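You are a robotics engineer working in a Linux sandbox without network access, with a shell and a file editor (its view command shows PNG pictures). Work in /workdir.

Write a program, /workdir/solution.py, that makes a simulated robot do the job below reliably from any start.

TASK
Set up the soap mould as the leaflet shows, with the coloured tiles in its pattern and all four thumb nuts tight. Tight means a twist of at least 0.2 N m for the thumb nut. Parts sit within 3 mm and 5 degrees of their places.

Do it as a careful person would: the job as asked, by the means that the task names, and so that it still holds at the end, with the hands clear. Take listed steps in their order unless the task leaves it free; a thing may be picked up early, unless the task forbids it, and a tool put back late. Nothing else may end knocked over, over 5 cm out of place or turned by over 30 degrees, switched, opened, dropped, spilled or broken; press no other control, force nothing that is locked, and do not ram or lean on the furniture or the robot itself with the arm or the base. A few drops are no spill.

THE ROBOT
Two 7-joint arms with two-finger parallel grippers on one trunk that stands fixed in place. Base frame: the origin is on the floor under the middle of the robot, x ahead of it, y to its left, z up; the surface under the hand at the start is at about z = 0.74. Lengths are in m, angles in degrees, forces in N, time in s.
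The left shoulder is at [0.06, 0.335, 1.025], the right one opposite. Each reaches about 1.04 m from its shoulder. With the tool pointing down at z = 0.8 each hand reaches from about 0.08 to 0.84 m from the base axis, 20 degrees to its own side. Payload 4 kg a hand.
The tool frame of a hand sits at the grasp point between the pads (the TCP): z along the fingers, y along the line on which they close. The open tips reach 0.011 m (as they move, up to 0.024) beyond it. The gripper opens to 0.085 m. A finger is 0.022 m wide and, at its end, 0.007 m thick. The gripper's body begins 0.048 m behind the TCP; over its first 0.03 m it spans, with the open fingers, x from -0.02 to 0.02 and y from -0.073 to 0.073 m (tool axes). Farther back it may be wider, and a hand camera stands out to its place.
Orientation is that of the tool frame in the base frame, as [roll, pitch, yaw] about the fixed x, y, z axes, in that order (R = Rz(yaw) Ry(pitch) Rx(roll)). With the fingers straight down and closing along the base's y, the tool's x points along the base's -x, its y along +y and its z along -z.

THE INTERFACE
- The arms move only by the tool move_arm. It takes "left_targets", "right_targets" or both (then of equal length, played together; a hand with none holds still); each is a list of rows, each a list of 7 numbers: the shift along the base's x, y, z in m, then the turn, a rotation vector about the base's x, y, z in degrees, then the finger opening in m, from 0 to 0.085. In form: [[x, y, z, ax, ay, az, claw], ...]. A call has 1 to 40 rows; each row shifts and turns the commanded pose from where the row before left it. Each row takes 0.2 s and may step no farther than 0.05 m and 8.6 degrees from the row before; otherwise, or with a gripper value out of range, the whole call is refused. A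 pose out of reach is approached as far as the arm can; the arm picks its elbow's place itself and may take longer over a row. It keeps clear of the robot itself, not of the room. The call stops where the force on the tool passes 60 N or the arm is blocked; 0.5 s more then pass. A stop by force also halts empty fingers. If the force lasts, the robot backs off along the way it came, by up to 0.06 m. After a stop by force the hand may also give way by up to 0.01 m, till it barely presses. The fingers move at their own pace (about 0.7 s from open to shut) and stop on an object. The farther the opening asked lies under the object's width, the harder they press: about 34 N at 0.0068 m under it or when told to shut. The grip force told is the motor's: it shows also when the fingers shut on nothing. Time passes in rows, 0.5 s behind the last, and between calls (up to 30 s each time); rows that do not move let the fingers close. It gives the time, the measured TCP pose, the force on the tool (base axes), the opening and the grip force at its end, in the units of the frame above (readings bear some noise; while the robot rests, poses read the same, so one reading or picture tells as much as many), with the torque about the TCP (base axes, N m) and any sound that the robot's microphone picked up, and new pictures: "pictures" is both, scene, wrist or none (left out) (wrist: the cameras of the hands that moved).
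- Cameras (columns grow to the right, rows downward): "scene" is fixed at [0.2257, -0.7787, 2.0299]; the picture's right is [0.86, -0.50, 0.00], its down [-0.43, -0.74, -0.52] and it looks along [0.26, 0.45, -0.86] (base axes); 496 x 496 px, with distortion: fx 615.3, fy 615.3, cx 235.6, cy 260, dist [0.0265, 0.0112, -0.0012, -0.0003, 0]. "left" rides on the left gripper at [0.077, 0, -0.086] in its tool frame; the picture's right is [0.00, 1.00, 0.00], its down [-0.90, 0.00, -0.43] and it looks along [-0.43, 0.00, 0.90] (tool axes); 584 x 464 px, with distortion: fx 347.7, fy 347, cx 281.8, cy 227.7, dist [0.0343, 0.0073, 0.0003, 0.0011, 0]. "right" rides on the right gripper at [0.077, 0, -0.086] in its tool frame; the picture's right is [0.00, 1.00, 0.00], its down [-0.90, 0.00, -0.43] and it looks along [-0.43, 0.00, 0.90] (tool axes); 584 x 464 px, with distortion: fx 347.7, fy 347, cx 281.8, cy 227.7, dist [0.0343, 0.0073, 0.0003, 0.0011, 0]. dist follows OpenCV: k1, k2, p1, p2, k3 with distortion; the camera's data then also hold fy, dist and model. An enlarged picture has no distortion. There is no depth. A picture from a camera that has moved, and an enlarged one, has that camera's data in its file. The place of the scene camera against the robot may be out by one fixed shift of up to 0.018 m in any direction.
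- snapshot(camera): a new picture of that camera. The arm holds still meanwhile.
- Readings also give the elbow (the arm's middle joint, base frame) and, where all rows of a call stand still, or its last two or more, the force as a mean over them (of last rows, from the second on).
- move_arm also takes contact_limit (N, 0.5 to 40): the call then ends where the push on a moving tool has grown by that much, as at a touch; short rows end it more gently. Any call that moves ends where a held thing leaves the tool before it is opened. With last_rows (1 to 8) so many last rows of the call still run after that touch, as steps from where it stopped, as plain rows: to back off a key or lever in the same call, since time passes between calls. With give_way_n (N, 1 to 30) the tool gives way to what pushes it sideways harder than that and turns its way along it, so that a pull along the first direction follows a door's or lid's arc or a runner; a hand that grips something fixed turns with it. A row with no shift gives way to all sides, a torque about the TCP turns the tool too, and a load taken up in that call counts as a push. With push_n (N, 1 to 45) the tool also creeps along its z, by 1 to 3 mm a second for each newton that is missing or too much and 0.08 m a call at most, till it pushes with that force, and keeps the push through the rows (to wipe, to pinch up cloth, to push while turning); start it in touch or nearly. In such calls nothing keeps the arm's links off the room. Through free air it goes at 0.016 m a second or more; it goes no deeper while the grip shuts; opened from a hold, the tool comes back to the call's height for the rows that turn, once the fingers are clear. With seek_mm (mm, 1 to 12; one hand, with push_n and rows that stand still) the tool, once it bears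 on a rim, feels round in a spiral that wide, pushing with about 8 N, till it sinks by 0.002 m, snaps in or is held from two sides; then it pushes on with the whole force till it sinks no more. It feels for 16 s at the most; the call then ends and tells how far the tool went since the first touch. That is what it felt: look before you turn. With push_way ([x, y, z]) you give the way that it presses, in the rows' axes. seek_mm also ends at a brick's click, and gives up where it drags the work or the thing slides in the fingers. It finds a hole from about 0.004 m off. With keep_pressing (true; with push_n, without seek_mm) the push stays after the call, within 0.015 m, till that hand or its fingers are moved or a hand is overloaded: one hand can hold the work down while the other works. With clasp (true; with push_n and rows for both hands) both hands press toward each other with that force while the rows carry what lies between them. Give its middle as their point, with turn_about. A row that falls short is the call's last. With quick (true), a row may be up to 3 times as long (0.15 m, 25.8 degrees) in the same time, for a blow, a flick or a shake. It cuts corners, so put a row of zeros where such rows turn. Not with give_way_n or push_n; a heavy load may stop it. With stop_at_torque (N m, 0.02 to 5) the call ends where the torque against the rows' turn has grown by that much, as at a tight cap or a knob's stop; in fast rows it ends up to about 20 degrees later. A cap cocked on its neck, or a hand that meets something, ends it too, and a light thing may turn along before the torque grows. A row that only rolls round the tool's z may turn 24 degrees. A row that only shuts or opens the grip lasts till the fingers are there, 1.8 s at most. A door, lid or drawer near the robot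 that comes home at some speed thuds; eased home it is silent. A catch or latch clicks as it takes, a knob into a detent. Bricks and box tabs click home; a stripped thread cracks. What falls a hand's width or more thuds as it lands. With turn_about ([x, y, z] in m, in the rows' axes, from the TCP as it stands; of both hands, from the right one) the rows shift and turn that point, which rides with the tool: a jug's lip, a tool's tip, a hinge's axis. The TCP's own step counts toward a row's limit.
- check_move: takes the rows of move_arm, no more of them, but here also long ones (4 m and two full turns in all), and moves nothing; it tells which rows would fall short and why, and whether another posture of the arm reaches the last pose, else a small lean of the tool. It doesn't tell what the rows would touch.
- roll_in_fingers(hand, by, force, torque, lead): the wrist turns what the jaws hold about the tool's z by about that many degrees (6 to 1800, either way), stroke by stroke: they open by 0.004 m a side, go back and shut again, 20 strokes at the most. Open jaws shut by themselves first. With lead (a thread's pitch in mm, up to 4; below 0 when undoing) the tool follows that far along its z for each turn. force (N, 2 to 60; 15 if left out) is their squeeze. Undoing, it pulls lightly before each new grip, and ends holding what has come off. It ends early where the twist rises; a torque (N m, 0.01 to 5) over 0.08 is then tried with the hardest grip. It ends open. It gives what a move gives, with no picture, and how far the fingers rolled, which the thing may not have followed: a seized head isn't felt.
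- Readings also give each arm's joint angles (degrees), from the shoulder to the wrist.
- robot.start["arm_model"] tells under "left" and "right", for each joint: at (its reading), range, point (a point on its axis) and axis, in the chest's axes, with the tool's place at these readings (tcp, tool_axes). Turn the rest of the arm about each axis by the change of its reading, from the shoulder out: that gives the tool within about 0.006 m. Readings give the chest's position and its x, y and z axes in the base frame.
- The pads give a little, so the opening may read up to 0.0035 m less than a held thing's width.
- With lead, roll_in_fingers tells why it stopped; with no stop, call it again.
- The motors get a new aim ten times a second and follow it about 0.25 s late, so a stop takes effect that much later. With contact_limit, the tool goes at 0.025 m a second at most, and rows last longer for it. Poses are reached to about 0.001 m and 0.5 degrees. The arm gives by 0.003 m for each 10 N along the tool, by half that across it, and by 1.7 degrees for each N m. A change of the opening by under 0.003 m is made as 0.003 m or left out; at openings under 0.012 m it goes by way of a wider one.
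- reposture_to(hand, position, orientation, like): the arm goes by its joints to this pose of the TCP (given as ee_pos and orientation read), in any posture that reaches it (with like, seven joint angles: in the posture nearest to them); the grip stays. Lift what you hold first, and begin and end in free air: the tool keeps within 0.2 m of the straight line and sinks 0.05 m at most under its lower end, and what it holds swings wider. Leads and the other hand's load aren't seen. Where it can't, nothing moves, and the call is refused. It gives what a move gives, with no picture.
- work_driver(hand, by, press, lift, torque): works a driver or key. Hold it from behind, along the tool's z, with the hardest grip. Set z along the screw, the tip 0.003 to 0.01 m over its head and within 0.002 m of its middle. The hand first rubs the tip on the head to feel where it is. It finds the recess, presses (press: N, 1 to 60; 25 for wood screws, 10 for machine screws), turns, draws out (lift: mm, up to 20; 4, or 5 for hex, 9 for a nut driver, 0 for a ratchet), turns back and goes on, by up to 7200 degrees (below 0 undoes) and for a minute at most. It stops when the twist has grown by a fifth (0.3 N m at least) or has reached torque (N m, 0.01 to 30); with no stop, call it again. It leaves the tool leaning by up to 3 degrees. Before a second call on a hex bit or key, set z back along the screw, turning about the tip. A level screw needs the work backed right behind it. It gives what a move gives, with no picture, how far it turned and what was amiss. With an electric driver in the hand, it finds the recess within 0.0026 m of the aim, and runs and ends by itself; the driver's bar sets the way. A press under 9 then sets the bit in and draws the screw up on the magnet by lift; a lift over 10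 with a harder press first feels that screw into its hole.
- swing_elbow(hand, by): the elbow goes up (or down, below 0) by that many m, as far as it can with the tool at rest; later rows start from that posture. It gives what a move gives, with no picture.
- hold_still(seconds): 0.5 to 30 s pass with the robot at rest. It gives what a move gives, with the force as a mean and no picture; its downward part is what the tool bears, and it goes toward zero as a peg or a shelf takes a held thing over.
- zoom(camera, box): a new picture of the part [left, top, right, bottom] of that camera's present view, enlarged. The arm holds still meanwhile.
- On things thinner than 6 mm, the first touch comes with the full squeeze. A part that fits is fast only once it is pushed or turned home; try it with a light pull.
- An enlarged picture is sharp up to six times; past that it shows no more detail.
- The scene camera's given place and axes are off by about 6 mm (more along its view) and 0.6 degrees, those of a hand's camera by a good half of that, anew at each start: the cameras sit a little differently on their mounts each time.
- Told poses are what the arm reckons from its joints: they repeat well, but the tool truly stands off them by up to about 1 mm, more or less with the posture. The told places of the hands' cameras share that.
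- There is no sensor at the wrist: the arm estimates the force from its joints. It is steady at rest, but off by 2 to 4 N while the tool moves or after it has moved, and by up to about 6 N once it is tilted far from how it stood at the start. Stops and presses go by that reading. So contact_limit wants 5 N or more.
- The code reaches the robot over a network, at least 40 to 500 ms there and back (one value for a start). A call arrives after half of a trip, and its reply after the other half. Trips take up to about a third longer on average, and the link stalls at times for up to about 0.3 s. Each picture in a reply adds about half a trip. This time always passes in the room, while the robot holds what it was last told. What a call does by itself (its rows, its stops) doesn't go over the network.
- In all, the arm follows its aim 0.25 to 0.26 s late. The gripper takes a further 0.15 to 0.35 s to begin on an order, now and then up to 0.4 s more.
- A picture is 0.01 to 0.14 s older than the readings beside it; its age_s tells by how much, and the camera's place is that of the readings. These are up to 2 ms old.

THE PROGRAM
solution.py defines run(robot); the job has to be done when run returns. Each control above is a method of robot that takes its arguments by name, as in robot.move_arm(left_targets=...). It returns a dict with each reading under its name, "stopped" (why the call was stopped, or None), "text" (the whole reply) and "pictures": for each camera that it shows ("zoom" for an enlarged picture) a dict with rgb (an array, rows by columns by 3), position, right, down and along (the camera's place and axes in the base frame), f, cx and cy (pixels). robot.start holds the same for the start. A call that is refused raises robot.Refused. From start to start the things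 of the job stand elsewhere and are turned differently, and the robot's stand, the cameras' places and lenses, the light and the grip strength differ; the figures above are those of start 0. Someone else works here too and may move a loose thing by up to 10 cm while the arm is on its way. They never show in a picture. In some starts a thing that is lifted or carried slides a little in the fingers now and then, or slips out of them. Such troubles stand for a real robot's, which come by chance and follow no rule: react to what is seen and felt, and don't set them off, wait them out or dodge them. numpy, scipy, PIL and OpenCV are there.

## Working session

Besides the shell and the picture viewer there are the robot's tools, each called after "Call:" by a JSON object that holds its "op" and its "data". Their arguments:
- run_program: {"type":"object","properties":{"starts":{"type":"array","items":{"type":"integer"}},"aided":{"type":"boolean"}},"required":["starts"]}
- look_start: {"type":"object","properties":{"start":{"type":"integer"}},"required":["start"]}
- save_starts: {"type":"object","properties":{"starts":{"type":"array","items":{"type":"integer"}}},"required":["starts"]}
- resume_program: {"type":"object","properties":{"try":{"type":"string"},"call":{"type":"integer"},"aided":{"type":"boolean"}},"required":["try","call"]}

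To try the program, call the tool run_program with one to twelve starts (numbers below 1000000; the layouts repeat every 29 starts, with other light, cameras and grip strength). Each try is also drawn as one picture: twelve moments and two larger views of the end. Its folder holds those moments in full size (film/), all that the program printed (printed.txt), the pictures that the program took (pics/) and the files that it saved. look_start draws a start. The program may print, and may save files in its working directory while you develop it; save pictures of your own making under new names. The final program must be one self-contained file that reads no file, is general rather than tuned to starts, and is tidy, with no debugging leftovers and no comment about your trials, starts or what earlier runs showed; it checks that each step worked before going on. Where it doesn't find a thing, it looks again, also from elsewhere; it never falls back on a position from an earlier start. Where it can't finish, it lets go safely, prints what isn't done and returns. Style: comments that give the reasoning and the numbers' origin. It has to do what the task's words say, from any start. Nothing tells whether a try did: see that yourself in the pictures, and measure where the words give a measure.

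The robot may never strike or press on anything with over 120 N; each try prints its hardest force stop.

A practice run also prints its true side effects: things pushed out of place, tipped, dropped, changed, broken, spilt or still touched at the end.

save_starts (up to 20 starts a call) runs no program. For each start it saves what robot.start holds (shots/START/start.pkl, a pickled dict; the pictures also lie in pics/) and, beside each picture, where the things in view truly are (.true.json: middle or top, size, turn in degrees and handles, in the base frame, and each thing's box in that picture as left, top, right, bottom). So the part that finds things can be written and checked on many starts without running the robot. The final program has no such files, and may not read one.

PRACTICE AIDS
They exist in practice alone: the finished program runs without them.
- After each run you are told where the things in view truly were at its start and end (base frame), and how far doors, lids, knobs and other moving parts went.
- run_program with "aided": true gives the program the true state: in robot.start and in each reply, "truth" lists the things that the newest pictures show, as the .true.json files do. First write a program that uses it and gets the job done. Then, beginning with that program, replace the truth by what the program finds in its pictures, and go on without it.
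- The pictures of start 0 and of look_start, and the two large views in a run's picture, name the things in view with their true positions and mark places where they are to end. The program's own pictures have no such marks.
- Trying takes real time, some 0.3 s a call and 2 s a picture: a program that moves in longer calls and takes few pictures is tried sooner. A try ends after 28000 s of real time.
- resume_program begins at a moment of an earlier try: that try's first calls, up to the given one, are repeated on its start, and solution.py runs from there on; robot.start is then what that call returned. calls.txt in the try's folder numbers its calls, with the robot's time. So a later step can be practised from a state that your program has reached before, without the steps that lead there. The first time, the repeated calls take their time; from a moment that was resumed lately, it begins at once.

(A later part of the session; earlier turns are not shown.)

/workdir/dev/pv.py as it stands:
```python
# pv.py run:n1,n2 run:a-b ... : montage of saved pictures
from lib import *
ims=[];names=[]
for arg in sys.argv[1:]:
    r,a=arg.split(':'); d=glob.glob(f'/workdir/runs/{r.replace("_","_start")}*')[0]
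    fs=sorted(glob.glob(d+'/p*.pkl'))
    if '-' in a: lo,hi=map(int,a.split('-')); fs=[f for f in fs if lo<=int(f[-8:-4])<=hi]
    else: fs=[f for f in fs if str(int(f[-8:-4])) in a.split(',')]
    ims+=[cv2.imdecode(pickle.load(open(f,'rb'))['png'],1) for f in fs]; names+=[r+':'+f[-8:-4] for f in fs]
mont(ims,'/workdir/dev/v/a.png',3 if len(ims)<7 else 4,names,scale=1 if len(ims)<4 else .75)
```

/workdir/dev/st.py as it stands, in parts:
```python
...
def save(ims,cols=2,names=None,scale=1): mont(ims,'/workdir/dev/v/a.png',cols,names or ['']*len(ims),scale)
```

View /workdir/runs/034_start156/film.png

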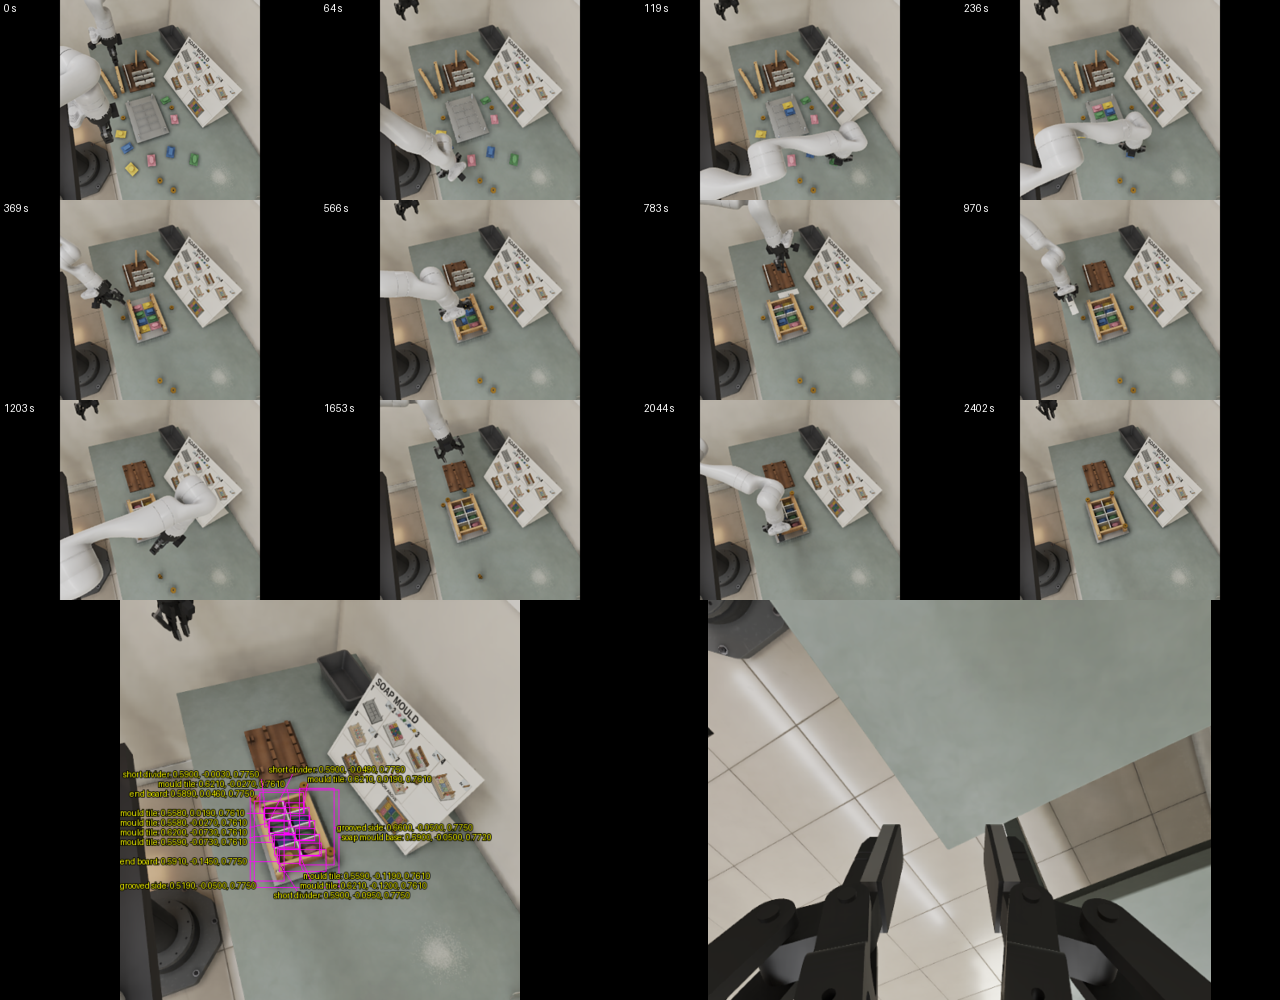

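```bash
cd /workdir/dev && ls ../runs/034_start156/film; python - <<'E'
from PIL import Image
import glob
fs=sorted(glob.glob('/workdir/runs/034_start156/film/*.png'))
ims=[Image.open(f).convert('RGB') for f in fs]
print([i.size for i in ims])
sel=[ims[0],ims[6],ims[11]]
W=Image.new('RGB',(1500,700))
for k,i in enumerate(sel):
    w,h=i.size
    W.paste(i.crop((int(.25*w),int(.44*h),int(.65*w),h)).resize((500,700),Image.LANCZOS),(500*k,0))
W.save('v/a.png')
E
./lg 034_156 600 660 170 | grep -E "^ *#" | grep -v flips | head -40
```

```text
00_0s.png
01_64s.png
02_119s.png
03_236s.png
04_369s.png
05_566s.png
06_783s.png
07_970s.png
08_1203s.png
09_1653s.png
10_2044s.png
11_2402s.png
[(640, 400), (640, 400), (640, 400), (640, 400), (640, 400), (640, 400), (640, 400), (640, 400), (640, 400), (640, 400), (640, 400), (640, 400)]
   # elbow [28.6, 20.7, -4.9, 114.4, 3.8, 30.1, 114.0] [33.25, 20.82, 0.0, 113.99, 0.42, 30.37, 116.4]
   #   located thumb nut 2.68 [0.49, 0.07, 0.75] [0.0, -0.0, -1.0] 10
   # inspect thumb nut [0.33, 0.05, 0.0, 0.0, 0.0, -0.0]
   # checkpoint 602
   # elbow [29.6, 44.6, 10.2, 59.0, -7.5, 77.0, -80.5] [25.6, 44.92, 0.0, 58.15, -0.1, 76.94, -85.47]
   # base [0.07, 0.14, 0.76, 0.0, 0.0, 0.04] 0.9434 7303
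   # audit yellow tile at (-69, 31) mm on the base 0.9526 211
   # audit blue tile at (-23, 31) mm on the base 0.9507 284
   # audit green tile at (23, 31) mm on the base 0.9508 244
   # audit pink tile at (69, 31) mm on the base 0.9698 331
   # audit pink tile at (-69, -31) mm on the base 0.9537 216
   # audit green tile at (-23, -31) mm on the base 0.8956 249
   # audit blue tile at (23, -31) mm on the base 0.9674 337
   # audit yellow tile at (69, -31) mm on the base 0.9351 308
   # audit grooved side at (0, 70) mm on the base 0.9305 820
   # audit grooved side at (0, -70) mm on the base 0.9672 884
   # audit end board at (-95, 0) mm on the base 1.0 367
   # audit end board at (95, 0) mm on the base 0.9955 445
   # audit short divider at (-46, 0) mm on the base 1.0 409
   # audit short divider at (0, 0) mm on the base 0.9954 437
   # audit short divider at (46, 0) mm on the base 0.993 429
   # audit long divider at (0, 0) mm on the base 0.9966 581
   # checkpoint 612
   # ===== pick thumb nut right 0 True 0.026
   # sight [-0.68, -0.07, 0.0, 0.0, 0.0, 0.0] [0.97]
   # grip 0.026 [-0.23, 0.25, -0.69, -0.2, 0.1, 0.29]
   # low route 1 13 [0.0, 0.0, 0.0, 0.0, 0.0, 0.0, 0.0, 0.0, 40.0, 56.0, 56.0, 56.0]
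   # tipped 0.0574
   # in hand [0.0, 0.0, 0.75, 0.0, 0.0, 0.0] 1.0
   # in hand [-0.53, 0.27, 0.0, 0.0, 0.0, 0.0] 1.0
   # base [-1.02, 0.19, 0.86, 0.0, 0.0, 0.04] 0.8635 652
   # in hand [-0.0, 0.0, -0.15, 0.0, 0.0, 0.0] 1.0
   # nut at 9.75 [0.05, 0.64, -9.75, 0.4, 0.2, -0.08]
   # in hand [0.0, -0.0, 1.19, 0.0, 0.0, 0.0] 1.0
   # nut at 5.64 [-2.72, 0.62, -5.65, 0.3, 1.0, 0.01]
   # checkpoint 630
   # checkpoint 630
   # ===== pick thumb nut right 12 True 0.026
   # sight [0.76, 0.4, 0.0, 0.0, 0.0, 0.0] [0.97]
   # grip 0.026 [-0.05, -0.32, -0.87, -0.38, -0.2, -0.11]
```

View /workdir/dev/v/a.png

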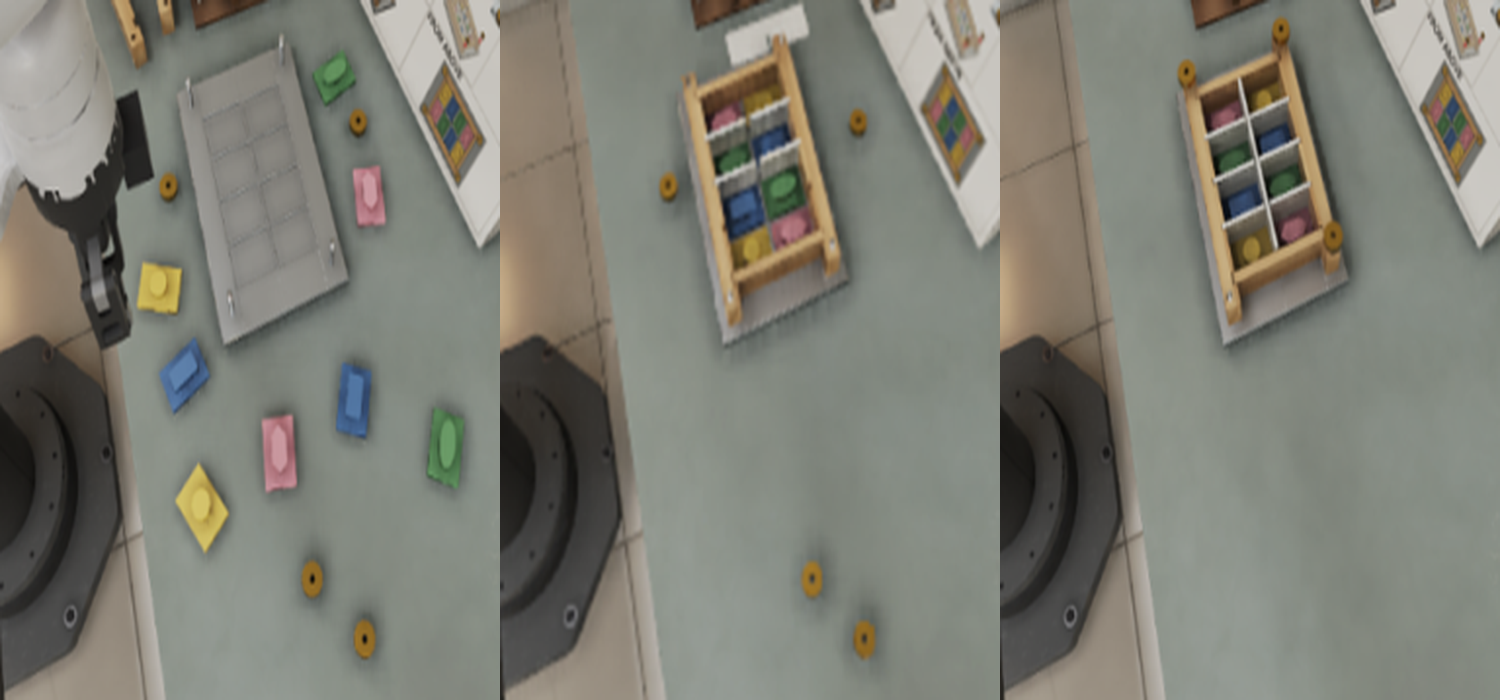

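```bash
cd /workdir/dev && ./lg 034_156 898 962 150 | grep -E "^ *#" | grep -vE "flips|elbow|audit " | head -40
```

```text
   #   located thumb nut 1.23 [0.6, -0.08, 0.81] [-0.01, 1.0, 0.04] 2
   # inspect thumb nut True
   # TROUBLE the thumb nut is nowhere to be seen
   # checkpoint 898
   # base [0.03, -0.21, 0.74, 0.0, 0.0, 0.18] 0.9229 7590
   # checkpoint 907
   # ===== pick thumb nut right 0 False 0.015
   # sight [-0.46, 0.0, 0.19, 0.0, 0.0, 0.0] [1.0]
   # grip 0.0148 [0.19, -0.21, 0.33, 0.1, -0.1, 0.15]
   # offered [-1.54, 3.7, 1.68, -0.38, 0.04, -0.0] 1.0
   # grip 0.0252 [-0.06, -0.25, 0.52, -0.0, 0.02, -0.0]
   # tipped 0.8241
   # in hand [-0.0, 0.0, -6.23, 0.0, 0.0, 0.0] 1.0
   # base [-0.04, 0.53, 1.22, 0.0, 0.0, -0.04] 0.9454 513
   # in hand [0.0, 0.0, 0.01, 0.0, 0.0, 0.0] 1.0
   # nut at 6.19 [-0.03, 0.01, -6.19, 0.1, -0.2, -0.2]
   # checkpoint 933
   # checkpoint 933
   #   located thumb nut 1.1348 [0.63, 0.26, 0.74] [0.0, 0.0, 1.0] 6
   #   located thumb nut 2.74 [0.52, -0.22, 0.74] [0.0, 0.0, 1.0] 8
   #   located thumb nut 2.9 [0.52, -0.22, 0.74] [0.0, 0.0, 1.0] 7
   # inspect thumb nut [-0.42, -0.11, 0.0, 0.0, 0.0, -0.0]
   # checkpoint 961
   # ===== pick thumb nut right 0 True 0.026
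```

```bash
cd /workdir/dev && ./lg 034_156 1 30 150 | grep -E "found thumb|flips thumb"; ./lg 034_156 786 842 150 | grep -E "^ *#" | grep -vE "elbow|audit " | head -40; python pv.py 034_156:918-932
```

```text
   #     flips thumb nut [1.0]
   #     flips thumb nut [1.0]
   #     flips thumb nut [1.0]
   #   found thumb nut 0.9329 1.0 [0.55, -0.39, 0.74]
   #     flips thumb nut [1.0]
   #     flips thumb nut [1.0]
   #     flips thumb nut [1.0]
   #   found thumb nut 0.9032 1.0 [0.46, -0.01, 0.74]
   #     flips thumb nut [1.0]
   #     flips thumb nut [1.0]
   #   found thumb nut 0.9021 1.0 [0.75, -0.04, 0.74]
   #     flips thumb nut [1.0]
   #   found thumb nut 0.8991 1.0 [0.6, -0.45, 0.74]
   # in hand [0.0, -0.0, -0.04, 0.0, 0.0, 0.0] 1.0
   # nut at 6.06 [-0.18, 0.45, -6.06, -0.2, -0.2, -0.24]
   # checkpoint 793
   # checkpoint 793
   # ===== pick thumb nut right 24 False 0.026
   # sight [-0.44, 1.4, 0.0, 0.0, 0.0, 0.0] [1.0]
   # grip 0.0133 [0.91, -0.72, -2.49, -0.06, -0.0, 0.12]
   # TROUBLE the thumb nut could not be gripped: it is not between the fingers
   # checkpoint 801
   #     flips thumb nut [0.99]
   #     flips thumb nut [1.0]
   #     flips thumb nut [0.98]
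   #     flips thumb nut [0.99]
   #     flips thumb nut [0.98]
   #     flips thumb nut [0.95]
   #     flips thumb nut [0.9]
   #     flips thumb nut [0.99]
   #     flips thumb nut [0.61]
   #     flips thumb nut [0.59]
   #     flips thumb nut [0.9]
   #     flips thumb nut [0.99]
   #     flips thumb nut [0.99]
   #   located thumb nut 2.67 [0.49, 0.08, 0.75] [-0.0, -0.0, -1.0] 11
   #     flips thumb nut [0.99]
   #     flips thumb nut [0.97]
   #     flips thumb nut [0.93]
   #     flips thumb nut [0.99]
   #     flips thumb nut [0.97]
   #     flips thumb nut [0.94]
   #     flips thumb nut [0.99]
   #     flips thumb nut [0.99]
   #     flips thumb nut [0.99]
   #   located thumb nut 2.69 [0.49, 0.08, 0.75] [-0.0, -0.0, -1.0] 7
   # inspect thumb nut [-0.18, -0.28, 0.0, -0.0, 0.0, 0.0]
   # checkpoint 817
   # ===== pick thumb nut right 24 False 0.026
   # sight [-0.28, 1.05, 0.0, 0.0, 0.0, 0.0] [1.0]
   # grip 0.026 [-1.16, -0.12, 0.31, -0.14, -0.2, 0.14]
   # offered [-0.9, 0.67, 0.27, 0.33, -0.29, -0.0] 1.0
   # grip 0.026 [0.13, 0.02, 0.15, 0.14, 0.28, -0.05]
```

View /workdir/dev/v/a.png

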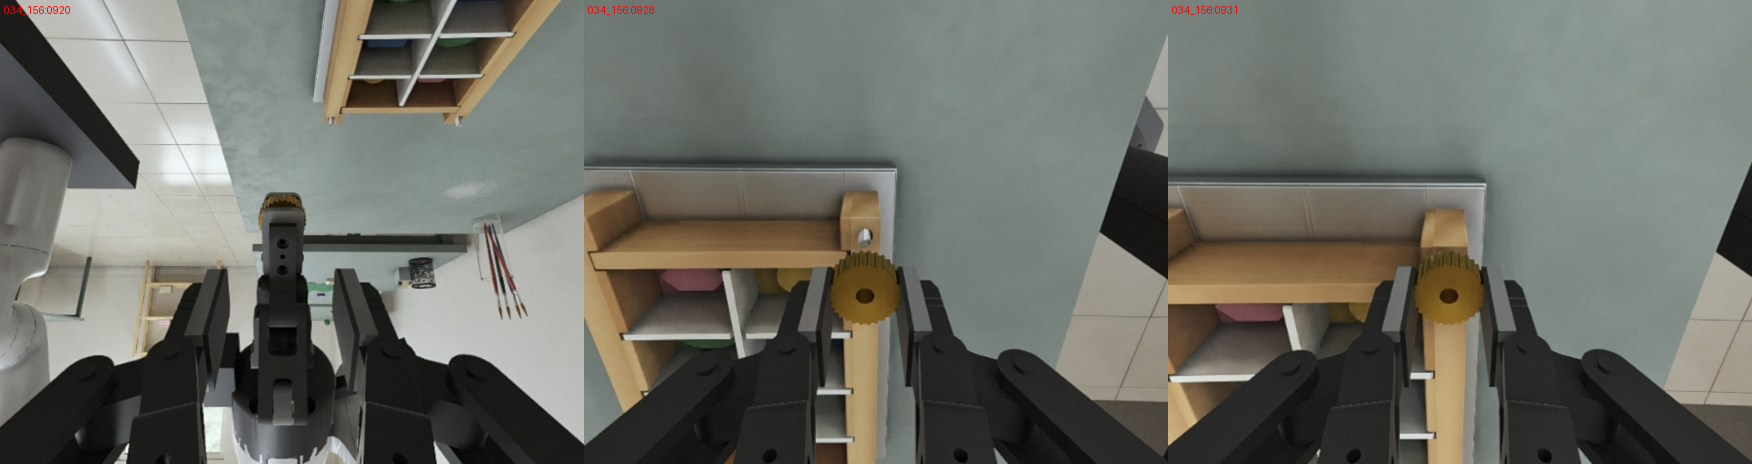

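```bash
cd /workdir/dev; for r in "140 575 640" "155 795 860" "152 922 1000"; do set -- $r; echo "== $1"; ./lg 034_$1 $2 $3 150 | grep -E "^ *#" | grep -vE "flips|elbow|audit " | head -32; done; cat ../src/20_parts.py | sed -n 1,186p
```

```text
== 140
   # base [-0.2, -0.39, 1.1, 0.0, 0.0, -0.02] 0.9019 7122
   # checkpoint 576
   # ===== pick thumb nut left 0 True 0.026
   # sight [-0.14, 0.89, 0.0, 0.0, 0.0, 0.0] [0.96]
   # grip 0.0255 [0.52, 0.82, 0.31, -0.0, 0.2, 0.17]
   # low route 1 19 [0.0, 0.0, 16.0, 56.0, 72.0, 72.0, 72.0, 72.0, 72.0, 64.0, 56.0, 16.0, 16.0, 16.0, 48.0, 72.0, 72.0, 72.0]
   # ===== DROP thumb nut 0.5114 [0.68, 0.12, 0.82] [-143.3, -0.39, 79.4]
   # TROUBLE dropped
   # checkpoint 585
   #   located thumb nut 2.52 [0.84, 0.12, 0.75] [0.42, 0.43, 0.8] 14
   #   located thumb nut 2.59 [0.84, 0.12, 0.75] [0.09, 0.59, 0.8] 8
   # inspect thumb nut [0.77, -0.99, -0.52, -0.2, -0.63, -0.83]
   # checkpoint 601
   # base [0.0, 0.03, 1.15, 0.0, 0.0, 0.01] 0.8926 7177
   # TROUBLE no hand can bring the thumb nut to where it is needed
   # checkpoint 611
   #   located thumb nut 2.53 [0.84, 0.12, 0.75] [-0.0, 0.6, 0.8] 12
   #   located thumb nut 2.58 [0.84, 0.12, 0.75] [0.35, 0.49, 0.8] 8
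   # inspect thumb nut [-0.29, -0.2, -0.09, 0.58, -0.37, -0.49]
   # TROUBLE no hand can bring the thumb nut to where it is needed
   # checkpoint 625
   #   located thumb nut 2.57 [0.84, 0.12, 0.75] [0.0, 0.6, 0.8] 12
   #   located thumb nut 2.61 [0.84, 0.12, 0.75] [-0.01, 0.6, 0.8] 8
   # inspect thumb nut [0.03, -0.5, -0.16, 0.0, 0.45, 0.59]
   # TROUBLE no hand can bring the thumb nut to where it is needed
   # checkpoint 639
== 155
   # base [-0.0, -0.49, 1.77, 0.0, 0.0, 0.07] 0.8829 7420
   # checkpoint 796
   # ===== pick thumb nut left 0 True 0.026
   # sight [-0.48, -0.39, 0.0, 0.0, 0.0, 0.0] [0.95]
   # grip 0.0259 [-0.12, -0.91, 0.01, 0.1, -0.2, 0.25]
   # low route 0 17 [0.0, 0.0, 0.0, 0.0, 0.0, 0.0, 0.0, 0.0, 8.0, 8.0, 16.0, 56.0, 56.0, 72.0, 72.0, 72.0]
   # ===== DROP thumb nut 0.8502 [0.69, 0.04, 0.84] [109.84, -72.51, 96.6]
   # TROUBLE dropped
   # checkpoint 805
   #   located thumb nut 2.25 [0.76, -0.09, 0.74] [-0.05, 0.35, 0.94] 12
   #   located thumb nut 2.68 [0.77, -0.09, 0.74] [0.3, 0.59, 0.75] 9
   # inspect thumb nut [-8.66, -1.55, 2.32, 17.81, 37.31, 62.32]
   # checkpoint 820
   # base [0.16, -0.0, 1.58, 0.0, 0.0, -0.03] 0.8794 7460
   # TROUBLE no hand can bring the thumb nut to where it is needed
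   # checkpoint 831
   #   located thumb nut 2.62 [0.77, -0.09, 0.74] [-0.04, 0.66, 0.75] 11
   #   located thumb nut 2.69 [0.77, -0.09, 0.74] [0.0, 0.66, 0.75] 9
   # inspect thumb nut [0.25, 0.37, 0.49, -0.2, -0.26, -0.29]
   # TROUBLE no hand can bring the thumb nut to where it is needed
   # checkpoint 847
   #   located thumb nut 2.64 [0.77, -0.09, 0.74] [-0.01, 0.67, 0.74] 11
== 152
   #   located thumb nut 2.73 [0.62, -0.29, 0.74] [0.0, 0.0, 1.0] 7
   # inspect thumb nut [0.39, -0.25, 0.0, 0.0, 0.0, -0.0]
   # checkpoint 923
   # ===== pick thumb nut right 0 True 0.026
   # sight [-0.53, -0.16, 0.0, 0.0, 0.0, 0.0] [0.97]
   # grip 0.026 [-0.05, -0.19, -0.99, -0.3, 0.1, -0.11]
   # low route 2 30 [0.0, 0.0, 0.0, 0.0, 0.0, 0.0, 24.0, 64.0, 72.0, 72.0, 72.0, 72.0, 72.0, 32.0, 32.0, 32.0, 32.0, 32.0, 24.0, 24.0, 16.0, 16.0, 16.
   # ===== DROP thumb nut 0.5595 [0.41, -0.12, 0.8] [-68.6, 126.68, 55.2]
   # TROUBLE dropped
   # checkpoint 932
   #   located thumb nut 2.52 [0.43, -0.1, 0.75] [-0.0, -0.0, -1.0] 11
   #   located thumb nut 2.66 [0.43, -0.1, 0.75] [0.0, -0.0, -1.0] 7
   # inspect thumb nut [-0.18, 0.32, 0.0, -0.0, -0.0, 0.0]
   # checkpoint 947
   # base [1.06, -0.03, 0.6, 0.0, 0.0, -0.03] 0.848 7693
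   # checkpoint 956
   # ===== pick thumb nut left 24 False 0.026
   # sight [-1.6, 0.17, 0.0, 0.0, 0.0, 0.0] [1.0]
   # grip 0.0128 [-1.09, -1.51, -2.74, 0.11, 0.1, -0.19]
   # TROUBLE the thumb nut could not be gripped: it is not between the fingers
   # checkpoint 964
   #   located thumb nut 2.54 [0.43, -0.11, 0.75] [-0.0, 0.0, -1.0] 9
   #   located thumb nut 2.59 [0.43, -0.11, 0.75] [0.0, -0.0, -1.0] 7
   # inspect thumb nut [-0.19, -0.13, 0.0, 0.0, 0.0, -0.0]
   # checkpoint 981
   # ===== pick thumb nut left 24 False 0.026
   # sight [-0.67, 1.0, 0.0, 0.0, 0.0, 0.0] [1.0]
   # grip 0.0132 [-0.8, -0.86, -2.43, 0.16, -0.0, -0.31]
   # TROUBLE the thumb nut could not be gripped: it is not between the fingers
   # checkpoint 989
   #   located thumb nut 2.58 [0.43, -0.1, 0.75] [0.0, 0.0, -1.0] 11


# ------------------------------------------------------------------- parts
# Sizes in mm, measured on close pictures of the kit. Each part has its origin in the
# middle of its foot, x along its length and z up; the fingers close along its y.

TABLE = 0.74
DECK = 14.0                     # top of the base
RIM = DECK + 40.0               # top of the boards that stand on it
STUDS = [(x, y) for x in (-110.0, 110.0) for y in (-72.5, 72.5)]
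STUD_TOP = 65.0
STUD = 6 * MM
POCKETS = [(x, y) for y in (31.0, -31.0) for x in (-69.0, -23.0, 23.0, 69.0)]
GROOVES = [(-95.4, 11.0), (-46.0, 5.0), (0.0, 5.0), (46.0, 5.0), (95.4, 11.0)]   # place, width
COLOURS = ("pink", "yellow", "green", "blue")


def base_shape():
    shape = Shape(6)
    shape.loop(rectangle(131.15, 91.1), DECK)
    shape.loop(rectangle(132, 92), 0, wall=1)
    shape.solid((-131.1, -91.1, 0), (131.1, 91.1, DECK - 3.5))
    for x, y in POCKETS:
        shape.loop(rectangle(21.5, 29.55, x, y), DECK)
        shape.loop(rectangle(21.5, 29.55, x, y), DECK - 3.4, wall=-1)
    for x, y in STUDS:
        shape.ring(x, y, STUD_TOP, 2, n=12)
        shape.post(x, y, RIM + 1, STUD_TOP - 2, 2.9)
    return shape


def side_shape():
    shape = Shape(5)
    notches = [(x + k * width / 2, y) for x, width in GROOVES[::-1]
               for k, y in ((1, 10), (1, 5), (-1, 5), (-1, 10))]
    shape.prism([(-120, -10), (120, -10), (120, 10), *notches, (-120, 10)], 0, 40)
    shape.solid((-120, -10, 0), (120, 5, 40))
    ends = [120, *(x for x, y in notches if y == 10), -120]
    for a, b in zip(ends[::2], ends[1::2]):
        shape.solid((a, 4, 0), (b, 10, 40))
    for x in (-110, 110):
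        shape.ring(x, -2.5, 40, 3.6, n=12)
    return shape


def board_shape(length, thickness, slots=(), upward=True):
    """A board 40 high; its slots are 5 wide and 20 deep, with a bevel of 2 at the mouth."""
    shape = Shape(4, slack=2.2)     # seen edge-on, its upper and lower edges run together
    level = (lambda z: z) if upward else (lambda z: 40 - z)
    cuts = [(x + dx, z) for x in slots[::-1]
            for dx, z in ((4.5, 40), (2.5, 38), (2.5, 20), (-2.5, 20), (-2.5, 38), (-4.5, 40))]
    a, t = length / 2, thickness / 2
    outline = [(-a, 0), (a, 0), (a, 40), *cuts, (-a, 40)]
    shape.prism([(x, level(z)) for x, z in outline], -t, t, axis=1)
    # Only its ends tell where it is along its length, so their outline gets more points.
    for x, z in itertools.product((-a, a), (0, 40)):
        shape.line((x, 0.7 - t, z), (x, t - 0.7, z), (-x * z, 0, 0), t / 4)
    shape.solid((-a, -t, level(0)), (a, t, level(20)))
    ends = [-a, *(x + dx for x in slots for dx in (-2.5, 2.5)), a]
    for x0, x1 in zip(ends[::2], ends[1::2]):
        shape.solid((x0, -t, level(0)), (x1, t, level(40)))
    return shape


def tile_shape(colour):
    """A plate with a boss on it; each colour has a boss of its own form."""
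    shape = Shape(3)
    shape.prism(rectangle(28, 20), 0, 7.2)
    shape.solid((-28, -20, 0), (28, 20, 7.2))
    if colour in ("yellow", "green"):
        a, b = (11.8, 11.8) if colour == "yellow" else (19.7, 10.3)
        shape.ring(0, 0, 18.2, a, b)
        shape.ring(0, 0, 7.2, a, b, wall=1)
        core = 0.7 * a, 0.7 * b
    else:
        hexagon = [(-11.2, -9.6), (11.2, -9.6), (19.8, 0), (11.2, 9.6), (-11.2, 9.6), (-19.8, 0)]
        corners = np.array(hexagon) if colour == "pink" else rectangle(17.7, 10)
        shape.loop(corners, 18.2)
        shape.loop(corners, 7.2, wall=1)
        core = np.abs(corners[0])
    shape.solid((-core[0], -core[1], 7), (*core, 18.2))
    return shape


NUT_HEIGHT = 15.0


def nut_shape():
    """A knurled head, 26 across and 10 high, on a collar."""
    shape = Shape(3, slack=2.6)     # brass blooms where it glares
    shape.ring(0, 0, NUT_HEIGHT, 12.55, n=32)
    for z, radius, n in ((5, 12.6, 32), (NUT_HEIGHT, 3.35, 24), (0, 3.35, 24), (0, 6.5, 24)):
        shape.ring(0, 0, z, radius, n=n)
    # Four crossed boxes stand for the round head.
    for angle in range(0, 180, 45):
        shape.boxes += moved(flat(0, 0, 0, angle), [box((-11.5, -4.8, 5), (11.5, 4.8, NUT_HEIGHT))])
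    shape.solid((-4.5, -4.5, 0), (4.5, 4.5, 6))
    return shape


def rack_shape():
    shape = Shape(6)
    shape.prism(rectangle(82, 114.5), 0, 8)
    shape.solid((-82, -114.5, 0), (82, 114.5, 8))
    for x in (-13, 67):
        shape.solid((x - 6, -114.5, 8), (x + 6, 114.5, 18))
    for y in (-68, 68):
        shape.solid((-80, y - 11, 8), (-58, y + 11, 18))
    return shape


class Kind:
    """A sort of part: its size, edges and colour, and how it is gripped.

    flips: the axes about which a half turn gives the same outline but another pose;
    width: between the pads; depth: of the finger tips under its top;
    offsets: places along its length where it may be gripped."""

    def __init__(self, name, size, shape, tint, flips="", width=0, depth=0, offsets=(0, -23, 23)):
        self.name, self.shape, self.tint = name, shape, tint
        self.size, self.offsets = np.array(size) * MM, np.array(offsets) * MM
        self.width, self.depth = width * MM, depth * MM
        self.hull = box((-size[0] / 2, -size[1] / 2, 0), (size[0] / 2, size[1] / 2, size[2]))
        self.flips = [np.eye(4), *(self.spun(axis, 180) for axis in flips)]
        self.tile = tint in COLOURS
        # It may come to rest turned by these angles about x; a nut also tips till its head touches.
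        self.rolls = (0, 37.6, 90, 180) if tint == "brass" else (0, 90, 180) if self.tile else (0, 90)
        # Colour is matched with the plate of a tile, the head of a nut, and the whole of all else.
        corners, low, high = rectangle(size[0] / 2, size[1] / 2), 0, 7.2 if self.tile else size[2]
        if tint == "brass":
            corners, low = [turn("z", a)[:2, 0] * size[0] / 2 for a in range(0, 360, 30)], 5
        self.outline = Outline(corners, low, high, shape.points)

    def spun(self, axis, degrees):
        """A turn about the part's middle."""
        return self.hull[0] @ frame(rot=turn(axis, degrees)) @ inv(self.hull[0])


BASE = Kind("base", (264, 184, DECK), base_shape(), "white")
RACK = Kind("rack", (164, 229, 8), rack_shape(), "brown")
SIDE = Kind("grooved side", (240, 20, 40), side_shape(), "wood", "z", 20, 22)
END = Kind("end board", (129, 10, 40), board_shape(129, 10), "wood", "", 10, 22)
SHORT = Kind("short divider", (129, 4, 40), board_shape(129, 4, (0,)), "white", "x", 4, 22)
# The long divider is gripped between two slots, since the short ones pass through these.
LONG = Kind("long divider", (179, 4, 40), board_shape(179, 4, (-46, 0, 46), False), "white", "x",
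            4, 20, (-23, 23))
NUT = Kind("thumb nut", (26, 26, NUT_HEIGHT), nut_shape(), "brass", "", 26, 12.5, (0,))
TILES = {colour: Kind(f"{colour} tile", (56, 40, 18.5), tile_shape(colour), colour, "", width, 10, (0,))
         for colour, width in zip(COLOURS, (20, 24, 21, 20))}
KIT = [SIDE] * 2 + [END] * 2 + [SHORT] * 3 + [LONG] + [*TILES.values()] * 2 + [NUT] * 4
SLOTS = [(LONG, flat(-0.069, 0, 0.008, 90)), *((SHORT, flat(0.027, y, 0.008, 0)) for y in (-0.084, -0.042, 0))]


class Part:
    """A thing on the table. seat is its pose on the base once it is fitted.

    state: "seen" from afar, "known" from close by, "held", or "moved" or "fallen" if it has
    to be found again."""

    def __init__(self, kind, pose, state="seen"):
        self.kind, self.pose, self.seat, self.state = kind, pose, None, state

    def __str__(self):
        return self.kind.name

    @property
    def middle(self):
        return put(self.pose, self.kind.hull[0][:3, 3])

    @property
    def upright(self):
        return self.pose[2, 2] > 0.7

    @property
    def solids(self):
        return moved(self.pose, self.kind.shape.boxes)

    @property
    def bulk(self):
        """The boxes that a hand has to keep clear of."""
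        if self.kind is BASE:
            studs = [box((x - 3, y - 3, 0), (x + 3, y + 3, STUD_TOP)) for x, y in STUDS]
            return moved(self.pose, [self.kind.hull, *studs])
        if self.kind is RACK or self.kind.tile:
            return self.solids
        return moved(self.pose, [self.kind.hull])
```

```bash
cd /workdir/dev && ./lg 034_152 958 965 230 | grep -v flips | cut -c1-230; ./lg 034_156 797 801 230 | grep -v flips| cut -c1-230;  ./lg 034_156 820 824 230 | grep -v flips| cut -c1-230; sed -n 1,293p ../src/30_arm.py
```

```text
958 t=2216.0 {left: 22} -> [0.4275, -0.1036, 0.8606] [179.9, 24.3, -179.8] F[1.6, 0.8, -0.6] w0.0328 g0.1 
959 t=2216.0 snapshot {camera: left} -> [0.4275, -0.1036, 0.8606] [179.9, 24.3, -179.8] F[1.6, 0.8, -0.6] w0.0328 g0.1 
   # sight [-1.6, 0.17, 0.0, 0.0, 0.0, 0.0] [1.0]
960 t=2218.0 {left: 4} -> [0.4287, -0.104, 0.81] [179.9, 23.8, -179.7] F[0.8, -0.8, -1.1] w0.0328 g0.0 
961 t=2220.2 {left: 1, contact_limit: 10} -> [0.4289, -0.106, 0.7747] [179.9, 23.8, -179.6] F[2.1, -0.9, 0.2] w0.0328 g0.1  
962 t=2221.7 {left: 1} -> [0.4284, -0.1066, 0.7776] [-179.8, 23.9, -179.6] F[0.2, -0.4, 3.6] w0.0128 g36.5 
   # grip 0.0128 [-1.09, -1.51, -2.74, 0.11, 0.1, -0.19]
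963 t=2223.7 {left: 1} -> [0.4284, -0.1065, 0.7776] [-179.9, 23.9, -179.6] F[1.1, -0.7, -1.0] w0.0328 g0.0 
964 t=2224.9 {left: 2} -> [0.4288, -0.1054, 0.8345] [-179.9, 23.6, -179.8] F[1.4, -0.8, -2.2] w0.0328 g0.0  
   # TROUBLE the thumb nut could not be gripped: it is not between the fingers
   # checkpoint 964
965 t=2230.3 {left: 23} -> [0.4496, 0.6, 1.0006] [-179.7, 0.1, -60.0] F[-0.9, -0.6, -0.5] w0.0328 g0.1 
797 t=1749.6 {right: 4} -> [0.4804, 0.0749, 0.809] [179.9, -24.0, 0.3] F[0.4, -3.4, 4.9] w0.0337 g0.0 
798 t=1751.7 {right: 1, contact_limit: 10} -> [0.4806, 0.0745, 0.7753] [179.9, -24.0, 0.3] F[-0.5, -2.6, 5.0] w0.0337 g0.0  
799 t=1753.3 {right: 1} -> [0.4803, 0.0752, 0.7773] [180.0, -24.0, -0.1] F[-2.2, -2.6, 6.9] w0.0133 g26.2 
   # grip 0.0133 [0.91, -0.72, -2.49, -0.06, -0.0, 0.12]
800 t=1754.6 {right: 1} -> [0.4808, 0.0738, 0.7755] [180.0, -24.0, -0.1] F[-0.4, -2.8, 5.4] w0.0332 g0.0 
801 t=1755.7 {right: 2} -> [0.4806, 0.0741, 0.8354] [-179.9, -24.0, -0.1] F[0.5, -1.4, 0.0] w0.0332 g0.1  
   # TROUBLE the thumb nut could not be gripped: it is not between the fingers
   # checkpoint 801
820 t=1809.8 snapshot {camera: right} -> [0.4831, 0.0826, 0.8611] [179.9, 24.2, 149.8] F[-0.3, -2.7, 4.4] w0.0399 g0.1 
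   # sight [-0.28, 1.05, 0.0, 0.0, 0.0, 0.0] [1.0]
821 t=1811.6 {right: 4} -> [0.481, 0.0829, 0.8035] [179.9, 24.2, 149.8] F[0.5, -2.0, 2.6] w0.0399 g0.0 
822 t=1813.6 {right: 1, contact_limit: 10} -> [0.4814, 0.0821, 0.768] [179.9, 24.2, 149.8] F[0.2, -2.6, 3.7] w0.0399 g0.1  
823 t=1815.0 {right: 1} -> [0.4827, 0.082, 0.7686] [179.8, 24.2, 149.8] F[0.6, -2.6, 4.2] w0.026 g27.1 
   # grip 0.026 [-1.16, -0.12, 0.31, -0.14, -0.2, 0.14]
824 t=1816.2 {right: 3} -> [0.4821, 0.0822, 0.7891] [179.9, 24.1, 149.8] F[0.0, -1.3, 0.7] w0.026 g27.2  


# -------------------------------------------------------------------- arms

POINT_DOWN = np.diag([-1.0, 1.0, -1.0])   # fingers down, camera on the robot's side
WRIST = 0.3095      # TCP to the wrist joint (arm model)
UPPER_ARM, FOREARM = 0.4208, 0.3143
WIDE_OPEN = 0.085
REACH = 0.722       # shoulder to wrist: 0.735 fully stretched, less a margin for the elbow
LENS = frame((0.077, 0, -0.086), unit(np.array([[0, 1, 0], [-0.9025, 0, -0.4307],
                                                [-0.4307, 0, 0.9025]])).T)


class Trouble(Exception):
    """A step did not work out; the text says how."""


class Gone(Trouble):
    """A part has slipped out of the fingers."""


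def leaning(twist, lean=(0.0, 0.0)):
    """Tool axes: turned about the vertical, then the tips swung along lean (x, y; degrees)."""
    return turn(unit(np.array([lean[1], -lean[0], 0.0])), norm(lean)) @ turn("z", twist) @ POINT_DOWN


def twist_and_lean(T):
    z = T[:3, 2]
    lean = unit(z[:2]) * np.degrees(np.arccos(np.clip(-z[2], -1, 1)))
    return heading(POINT_DOWN @ leaning(0, lean).T @ T[:3, :3] @ POINT_DOWN), lean


def tip_depth(opening):
    """How far the finger tips reach past the TCP: they swing on links of 57 mm."""
    return float(np.sqrt(57.15 ** 2 - (opening / MM / 2 - 5.9) ** 2) - 32.8) * MM


def hand_boxes(opening):
    """The hand in the tool frame: pads, their brackets and links, then body and camera."""
    w, tip = opening / MM / 2, tip_depth(opening) / MM
    fingers = [((-11, w, tip - 37.5), (11, w + 7, tip)),
               ((-10, w + 7, tip - 40), (10, w + 14, tip - 8)),
               ((-20, w, tip - 70), (20, w + 22, tip - 39)),
               ((-14, w + 22, tip - 95), (14, min(w + 50, 73), tip - 48))]
    return [*(box(np.multiply(a, (1, k, 1)), np.multiply(b, (1, k, 1))) for a, b in fingers for k in (1, -1)),
            box((-20, -50, -78), (20, 50, -48)), box((-50, -50, -310), (50, 50, -78)),
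            box((45, -25, -200), (110, 25, -72))]


def pad_shape(opening):
    """The edges of the two pads that the hand's own camera shows."""
    shape = Shape(2)
    root = tip_depth(opening) / MM - 37.3
    for k in (-1, 1):
        inner, rubber, outer = k * (opening / MM / 2 + np.array([0, 1.55, 6.6]))
        for x, y in ((-11.1, inner), (10.8, rubber), (10.8, outer)):
            shape.line((x, y, root + 2), (x, y, root + 30))
        # The tip is rounded: its outline lies 34.45 from the root.
        for x, z in ((10.8, root), (10.5, root + 34.45)):
            shape.line((x, rubber, z), (x, outer - k, z), step=0.5)
        shape.line((-9, inner, root), (9, inner, root))
    return shape


class Arm:
    """One arm: keeps the commanded pose (aim) and turns poses into rows."""

    def __init__(self, link, hand):
        self.link, self.hand = link, hand
        self.side = 1 if hand == "left" else -1
        self.shoulder = np.array(link.last["chest position"]) + (0.06, 0.335 * self.side, 0)
        self.home = frame((0.45, 0.6 * self.side, 1.0), leaning(120 * self.side))    # out of the other's way
        self.aim = self.pose
        self.claw = min(self.opening, WIDE_OPEN)
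        self.mount = LENS                   # the camera in the tool frame
        self.table = np.zeros(3)            # the table's tone in this camera
        self.part = self.way = None         # what the hand holds, and with which grip
        self.held = None                    # the part's pose in the tool frame

    def reading(self, name):
        return np.array(self.link.last[f"{self.hand}_{name}"], float)

    @property
    def pose(self):
        rot = Rotation.from_euler("xyz", self.reading("orientation"), degrees=True)
        return frame(self.reading("ee_pos"), rot.as_matrix())

    @property
    def opening(self):
        return float(self.reading("grip_width"))

    @property
    def load(self):
        """The boxes of what the hand holds, in the tool frame."""
        return [] if self.part is None else moved(self.held, [self.part.kind.hull])

    @property
    def wound_now(self):
        return -self.side * self.reading("joint angles")[6]

    def wrist(self, T):
        """Where T puts the wrist, from the shoulder: distance over the floor, bearing (rad), height."""
        x, y, z = T[:3, 3] - WRIST * T[:3, 2] - self.shoulder
        return np.array([np.hypot(x, y), np.arctan2(y, x), z])

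    def with_wrist(self, place, rot):
        """The tool pose with these axes that has its wrist at a place."""
        r, bearing, z = place
        return frame(self.shoulder + (r * np.cos(bearing), r * np.sin(bearing), z) + WRIST * rot[:, 2], rot)

    def stretch(self, T):
        return norm(self.wrist(T)[::2])

    def posture(self, T):
        """The seven joint angles that give T with the elbow at its highest; the arms mirror each other."""
        r, bearing, z = self.wrist(T)
        d, u, f = np.hypot(r, z), UPPER_ARM, FOREARM
        rise, bend = np.arccos(np.clip([(d * d + u * u - f * f) / (2 * d * u), (d * d - u * u - f * f) / (2 * u * f)], -1, 1))
        bearing, lift, bend = np.degrees([bearing, np.arctan2(r, z) - rise, bend])
        R = (turn("z", bearing) @ turn("y", lift + bend)).T @ T[:3, :3]
        roll, pitch, spin = np.degrees(np.arctan2([R[1, 2], norm(R[:2, 2]), -R[2, 1]], [R[0, 2], R[2, 2], R[2, 0]]))
        return np.array([-self.side * bearing, lift, 0, bend, self.side * roll, pitch, self.side * spin])

    def wound(self, T):
        """How far T winds the last joint, anticlockwise from the middle of its range."""
        return -self.side * self.posture(T)[6]

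    def reaches(self, T, margin=1.0):
        """Whether T keeps a margin from the ends of the joints (6th: 117, 7th: 175 degrees).

        The upper arm must not stand upright, nor the hand in line with the forearm:
        through such poses the arm comes out in a posture that cannot be foreseen."""
        if self.stretch(T) > REACH + 0.008 * (1 - margin):
            return False
        _, lift, _, _, roll, pitch, spin = self.posture(T)
        return (lift > 16 * margin and pitch * np.cos(np.radians(roll)) > 8 * margin
                and pitch < 116 - 6 * margin and abs(spin) < 175 - 30 * margin)

    def path(self, goals, step=0.045):
        """Tool poses, one for each row, through some goals.

        The wrist swings round the shoulder, so that the way stays within reach if its ends are."""
        poses, start, wound = [], self.aim, self.wound_now
        for goal in goals:
            (t0, l0), (t1, l1) = twist_and_lean(start), twist_and_lean(goal)
            w0, w1, spin = self.wrist(start), self.wrist(goal), wrap(t1 - t0)
            if abs(spin) > 12 or norm((goal - start)[:2, 3]) > 0.05:
                # Turn the way round that the last joint allows.
                need = self.wound(goal) - wound
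                spin, wound = need + wrap(spin - need), wound + need
            # A lean that is the same within the hand at both ends turns with it: the load stays level.
            swept = spin * (norm(turn("z", spin)[:2, :2] @ l0 - l1) < 6)
            l1 = turn("z", -swept)[:2, :2] @ l1

            def at(k):
                lean = turn("z", k * swept)[:2, :2] @ (l0 + k * (l1 - l0))
                return self.with_wrist(w0 + k * (w1 - w0), leaning(t0 + k * spin, lean))

            length = 8 * max(map(norm, np.diff([at(k / 8)[:3, 3] for k in range(9)], axis=0)))
            n = int(max(1, np.ceil(length / step), np.ceil((abs(spin) + norm(l1 - l0)) / 8)))
            poses += [at(k / n) for k in range(1, n + 1)]
            start = goal
        return poses

    def swept(self, goals):
        """The boxes of hand and load all along the way through some goals."""
        return [b for T in self.path(goals) or [self.aim] for b in moved(T, [*hand_boxes(0.05), *self.load])]

    def play(self, rows, **options):
        """Run rows; returns why the arm was stopped, or None."""
        stopped = None
        for i in range(0, len(rows), 40):
            some = [[float(x) for x in row] for row in rows[i:i + 40]]
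            reply = self.link.call("move_arm", **{f"{self.hand}_targets": some}, **options)
            stopped = reply["stopped"] or ("it fell short" if "out of reach" in reply["text"] else None)
            if stopped:
                self.aim = self.pose
                break
        # The thinnest part is 4 mm thick.
        if self.part is not None and self.claw == 0 and (self.opening < 2 * MM or "left the" in str(stopped)):
            part, self.part = self.part, None
            part.pose, part.state = self.pose @ self.held, "fallen"
            raise Gone(f"the {part} slipped out of the {self.hand} hand")
        return stopped

    def go(self, *goals, claw=None, step=0.045, rest=0, **options):
        """Move through poses; returns why the arm was stopped, or None."""
        self.claw = self.claw if claw is None else claw
        rows = []
        for to in self.path(goals, step):
            spin = Rotation.from_matrix(to[:3, :3] @ self.aim[:3, :3].T).as_rotvec(degrees=True)
            rows.append([*(to[:3, 3] - self.aim[:3, 3]), *spin, self.claw])
            self.aim = to
        return self.play(rows + [[0, 0, 0, 0, 0, 0, self.claw]] * rest, **options)

    def settle(self, T, within=0.4 * MM):
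        """Go to T and take off what the measured pose misses.

        The joints stick and slip by about 0.3 mm and 0.2 degrees in every move, so
        each further miss is taken off by a smaller share."""
        for gain in (1.0, 1.0, 0.6, 0.4):
            miss = T[:3, 3] - self.pose[:3, 3]
            spin = Rotation.from_matrix(T[:3, :3] @ self.pose[:3, :3].T).as_rotvec()
            note("settle", S(np.r_[miss, spin]))  #dev
            # A turn counts by what it does to the end of a board, 0.1 m away.
            if max(norm(miss * (1, 1, 0.3)), 0.1 * norm(spin * (0.4, 0.4, 1))) < within:
                break
            rot = Rotation.from_rotvec(gain * spin).as_matrix()
            self.move(frame(self.aim[:3, 3] + gain * miss, rot @ self.aim[:3, :3]), rest=1)

    def move(self, *poses, **options):
        """Like go, for a way that ought to be free."""
        stopped = self.go(*poses, **options)
        if stopped:
            raise Trouble(f"the {self.hand} arm was stopped: {stopped}")

    def grip(self, opening):
        self.go(claw=opening, rest=1)

    def lift_elbow(self):
        """Left to itself, the elbow wanders to the side with every turn of the hand."""
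        if abs(self.reading("joint angles")[2]) > 25:
            self.link.call("swing_elbow", hand=self.hand, by=0.3)
            note("elbow", self.reading("joint angles"), self.posture(self.pose))  #dev

    def untangle(self):
        """Go home by the joints if the arm is far from the posture that is planned with."""
        if np.abs(self.reading("joint angles") - self.posture(self.pose)).max() > 90:
            self.aim = self.pose
            self.go(self.with_wrist((0.45, self.wrist(self.pose)[1], 0.3), self.pose[:3, :3]))
            angles = Rotation.from_matrix(self.home[:3, :3]).as_euler("xyz", degrees=True)
            self.link.call("reposture_to", hand=self.hand, position=self.home[:3, 3].tolist(),
                           orientation=angles.tolist(), like=self.posture(self.home).tolist())
            self.aim = self.pose

    def view(self, picture):
        fingers = moved(self.pose, hand_boxes(self.opening)[:8], 0.5 * MM)
        return View(picture, self.pose @ self.mount, fingers, self.table)

    def calibrate(self, views):
        """Find how the camera truly sits, from the open fingers in its views, and its colour cast.

        Returns whether the fingers were made out."""
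        tools = [view.pose @ inv(self.mount) for view in views]
        own = [copy.copy(view) for view in views]
        for view in own:
            view.pose, view.fingers = self.mount, ()
        pads, fits = pad_shape(self.opening), []
        # The camera may be off by 10 mm across its view and by 20 mm along it. From far off
        # the fit takes one edge of a pad for the next, and then matches under half of them.
        for start in sorted(itertools.product((0, -7, 7), (0, -7, 7), (0, -9, 9, -18, 18)),
                            key=lambda start: norm(np.multiply(start, (3, 3, 1)))):
            T = frame(LENS[:3, :3] @ start * MM)
            for doubt, wide in ((spread((9, 9, 14), 1.3), True), (spread(2, 1), True), (spread(2, 1), False)):
                T, share, _ = fit(own, pads, T, doubt, wide=wide)
            fits.append((share, T))
            if len(fits) > 2 and max(share for share, _ in fits) > 0.92:
                break
        share, T = max(fits, key=lambda f: f[0])
        if share < 0.75:
            return False
        self.mount = inv(T) @ self.mount
        for view, tool in zip(views, tools):
            view.pose = tool @ self.mount
        self.table = table_tone(views)
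        for view in views:
            view.table = self.table
        note("calibrate", share, S(gap(LENS, self.mount)), self.table)  #dev
        return True

    def look(self):
        return self.view(self.link.call("snapshot", camera=self.hand)["pictures"][self.hand])

    def facing(self, point, rot, distance, row=0.0):
        """Tool pose whose camera sees a point from a distance, row degrees below the middle."""
        camera = rot @ LENS[:3, :3]
        ray = camera @ turn("x", -row) @ UP
        return frame(np.asarray(point) - distance * ray - rot @ LENS[:3, 3], rot)


class Link:
    """The robot's calls, with the newest readings kept."""

    def __init__(self, robot):
        self.robot, self.last = robot, dict(robot.start)

    def call(self, name, **arguments):
        try:
            reply = getattr(self.robot, name)(**arguments)
        except self.robot.Refused as refusal:
            raise Trouble(f"{name} was refused: {refusal}") from None
        self.last.update(reply)
        return reply
```

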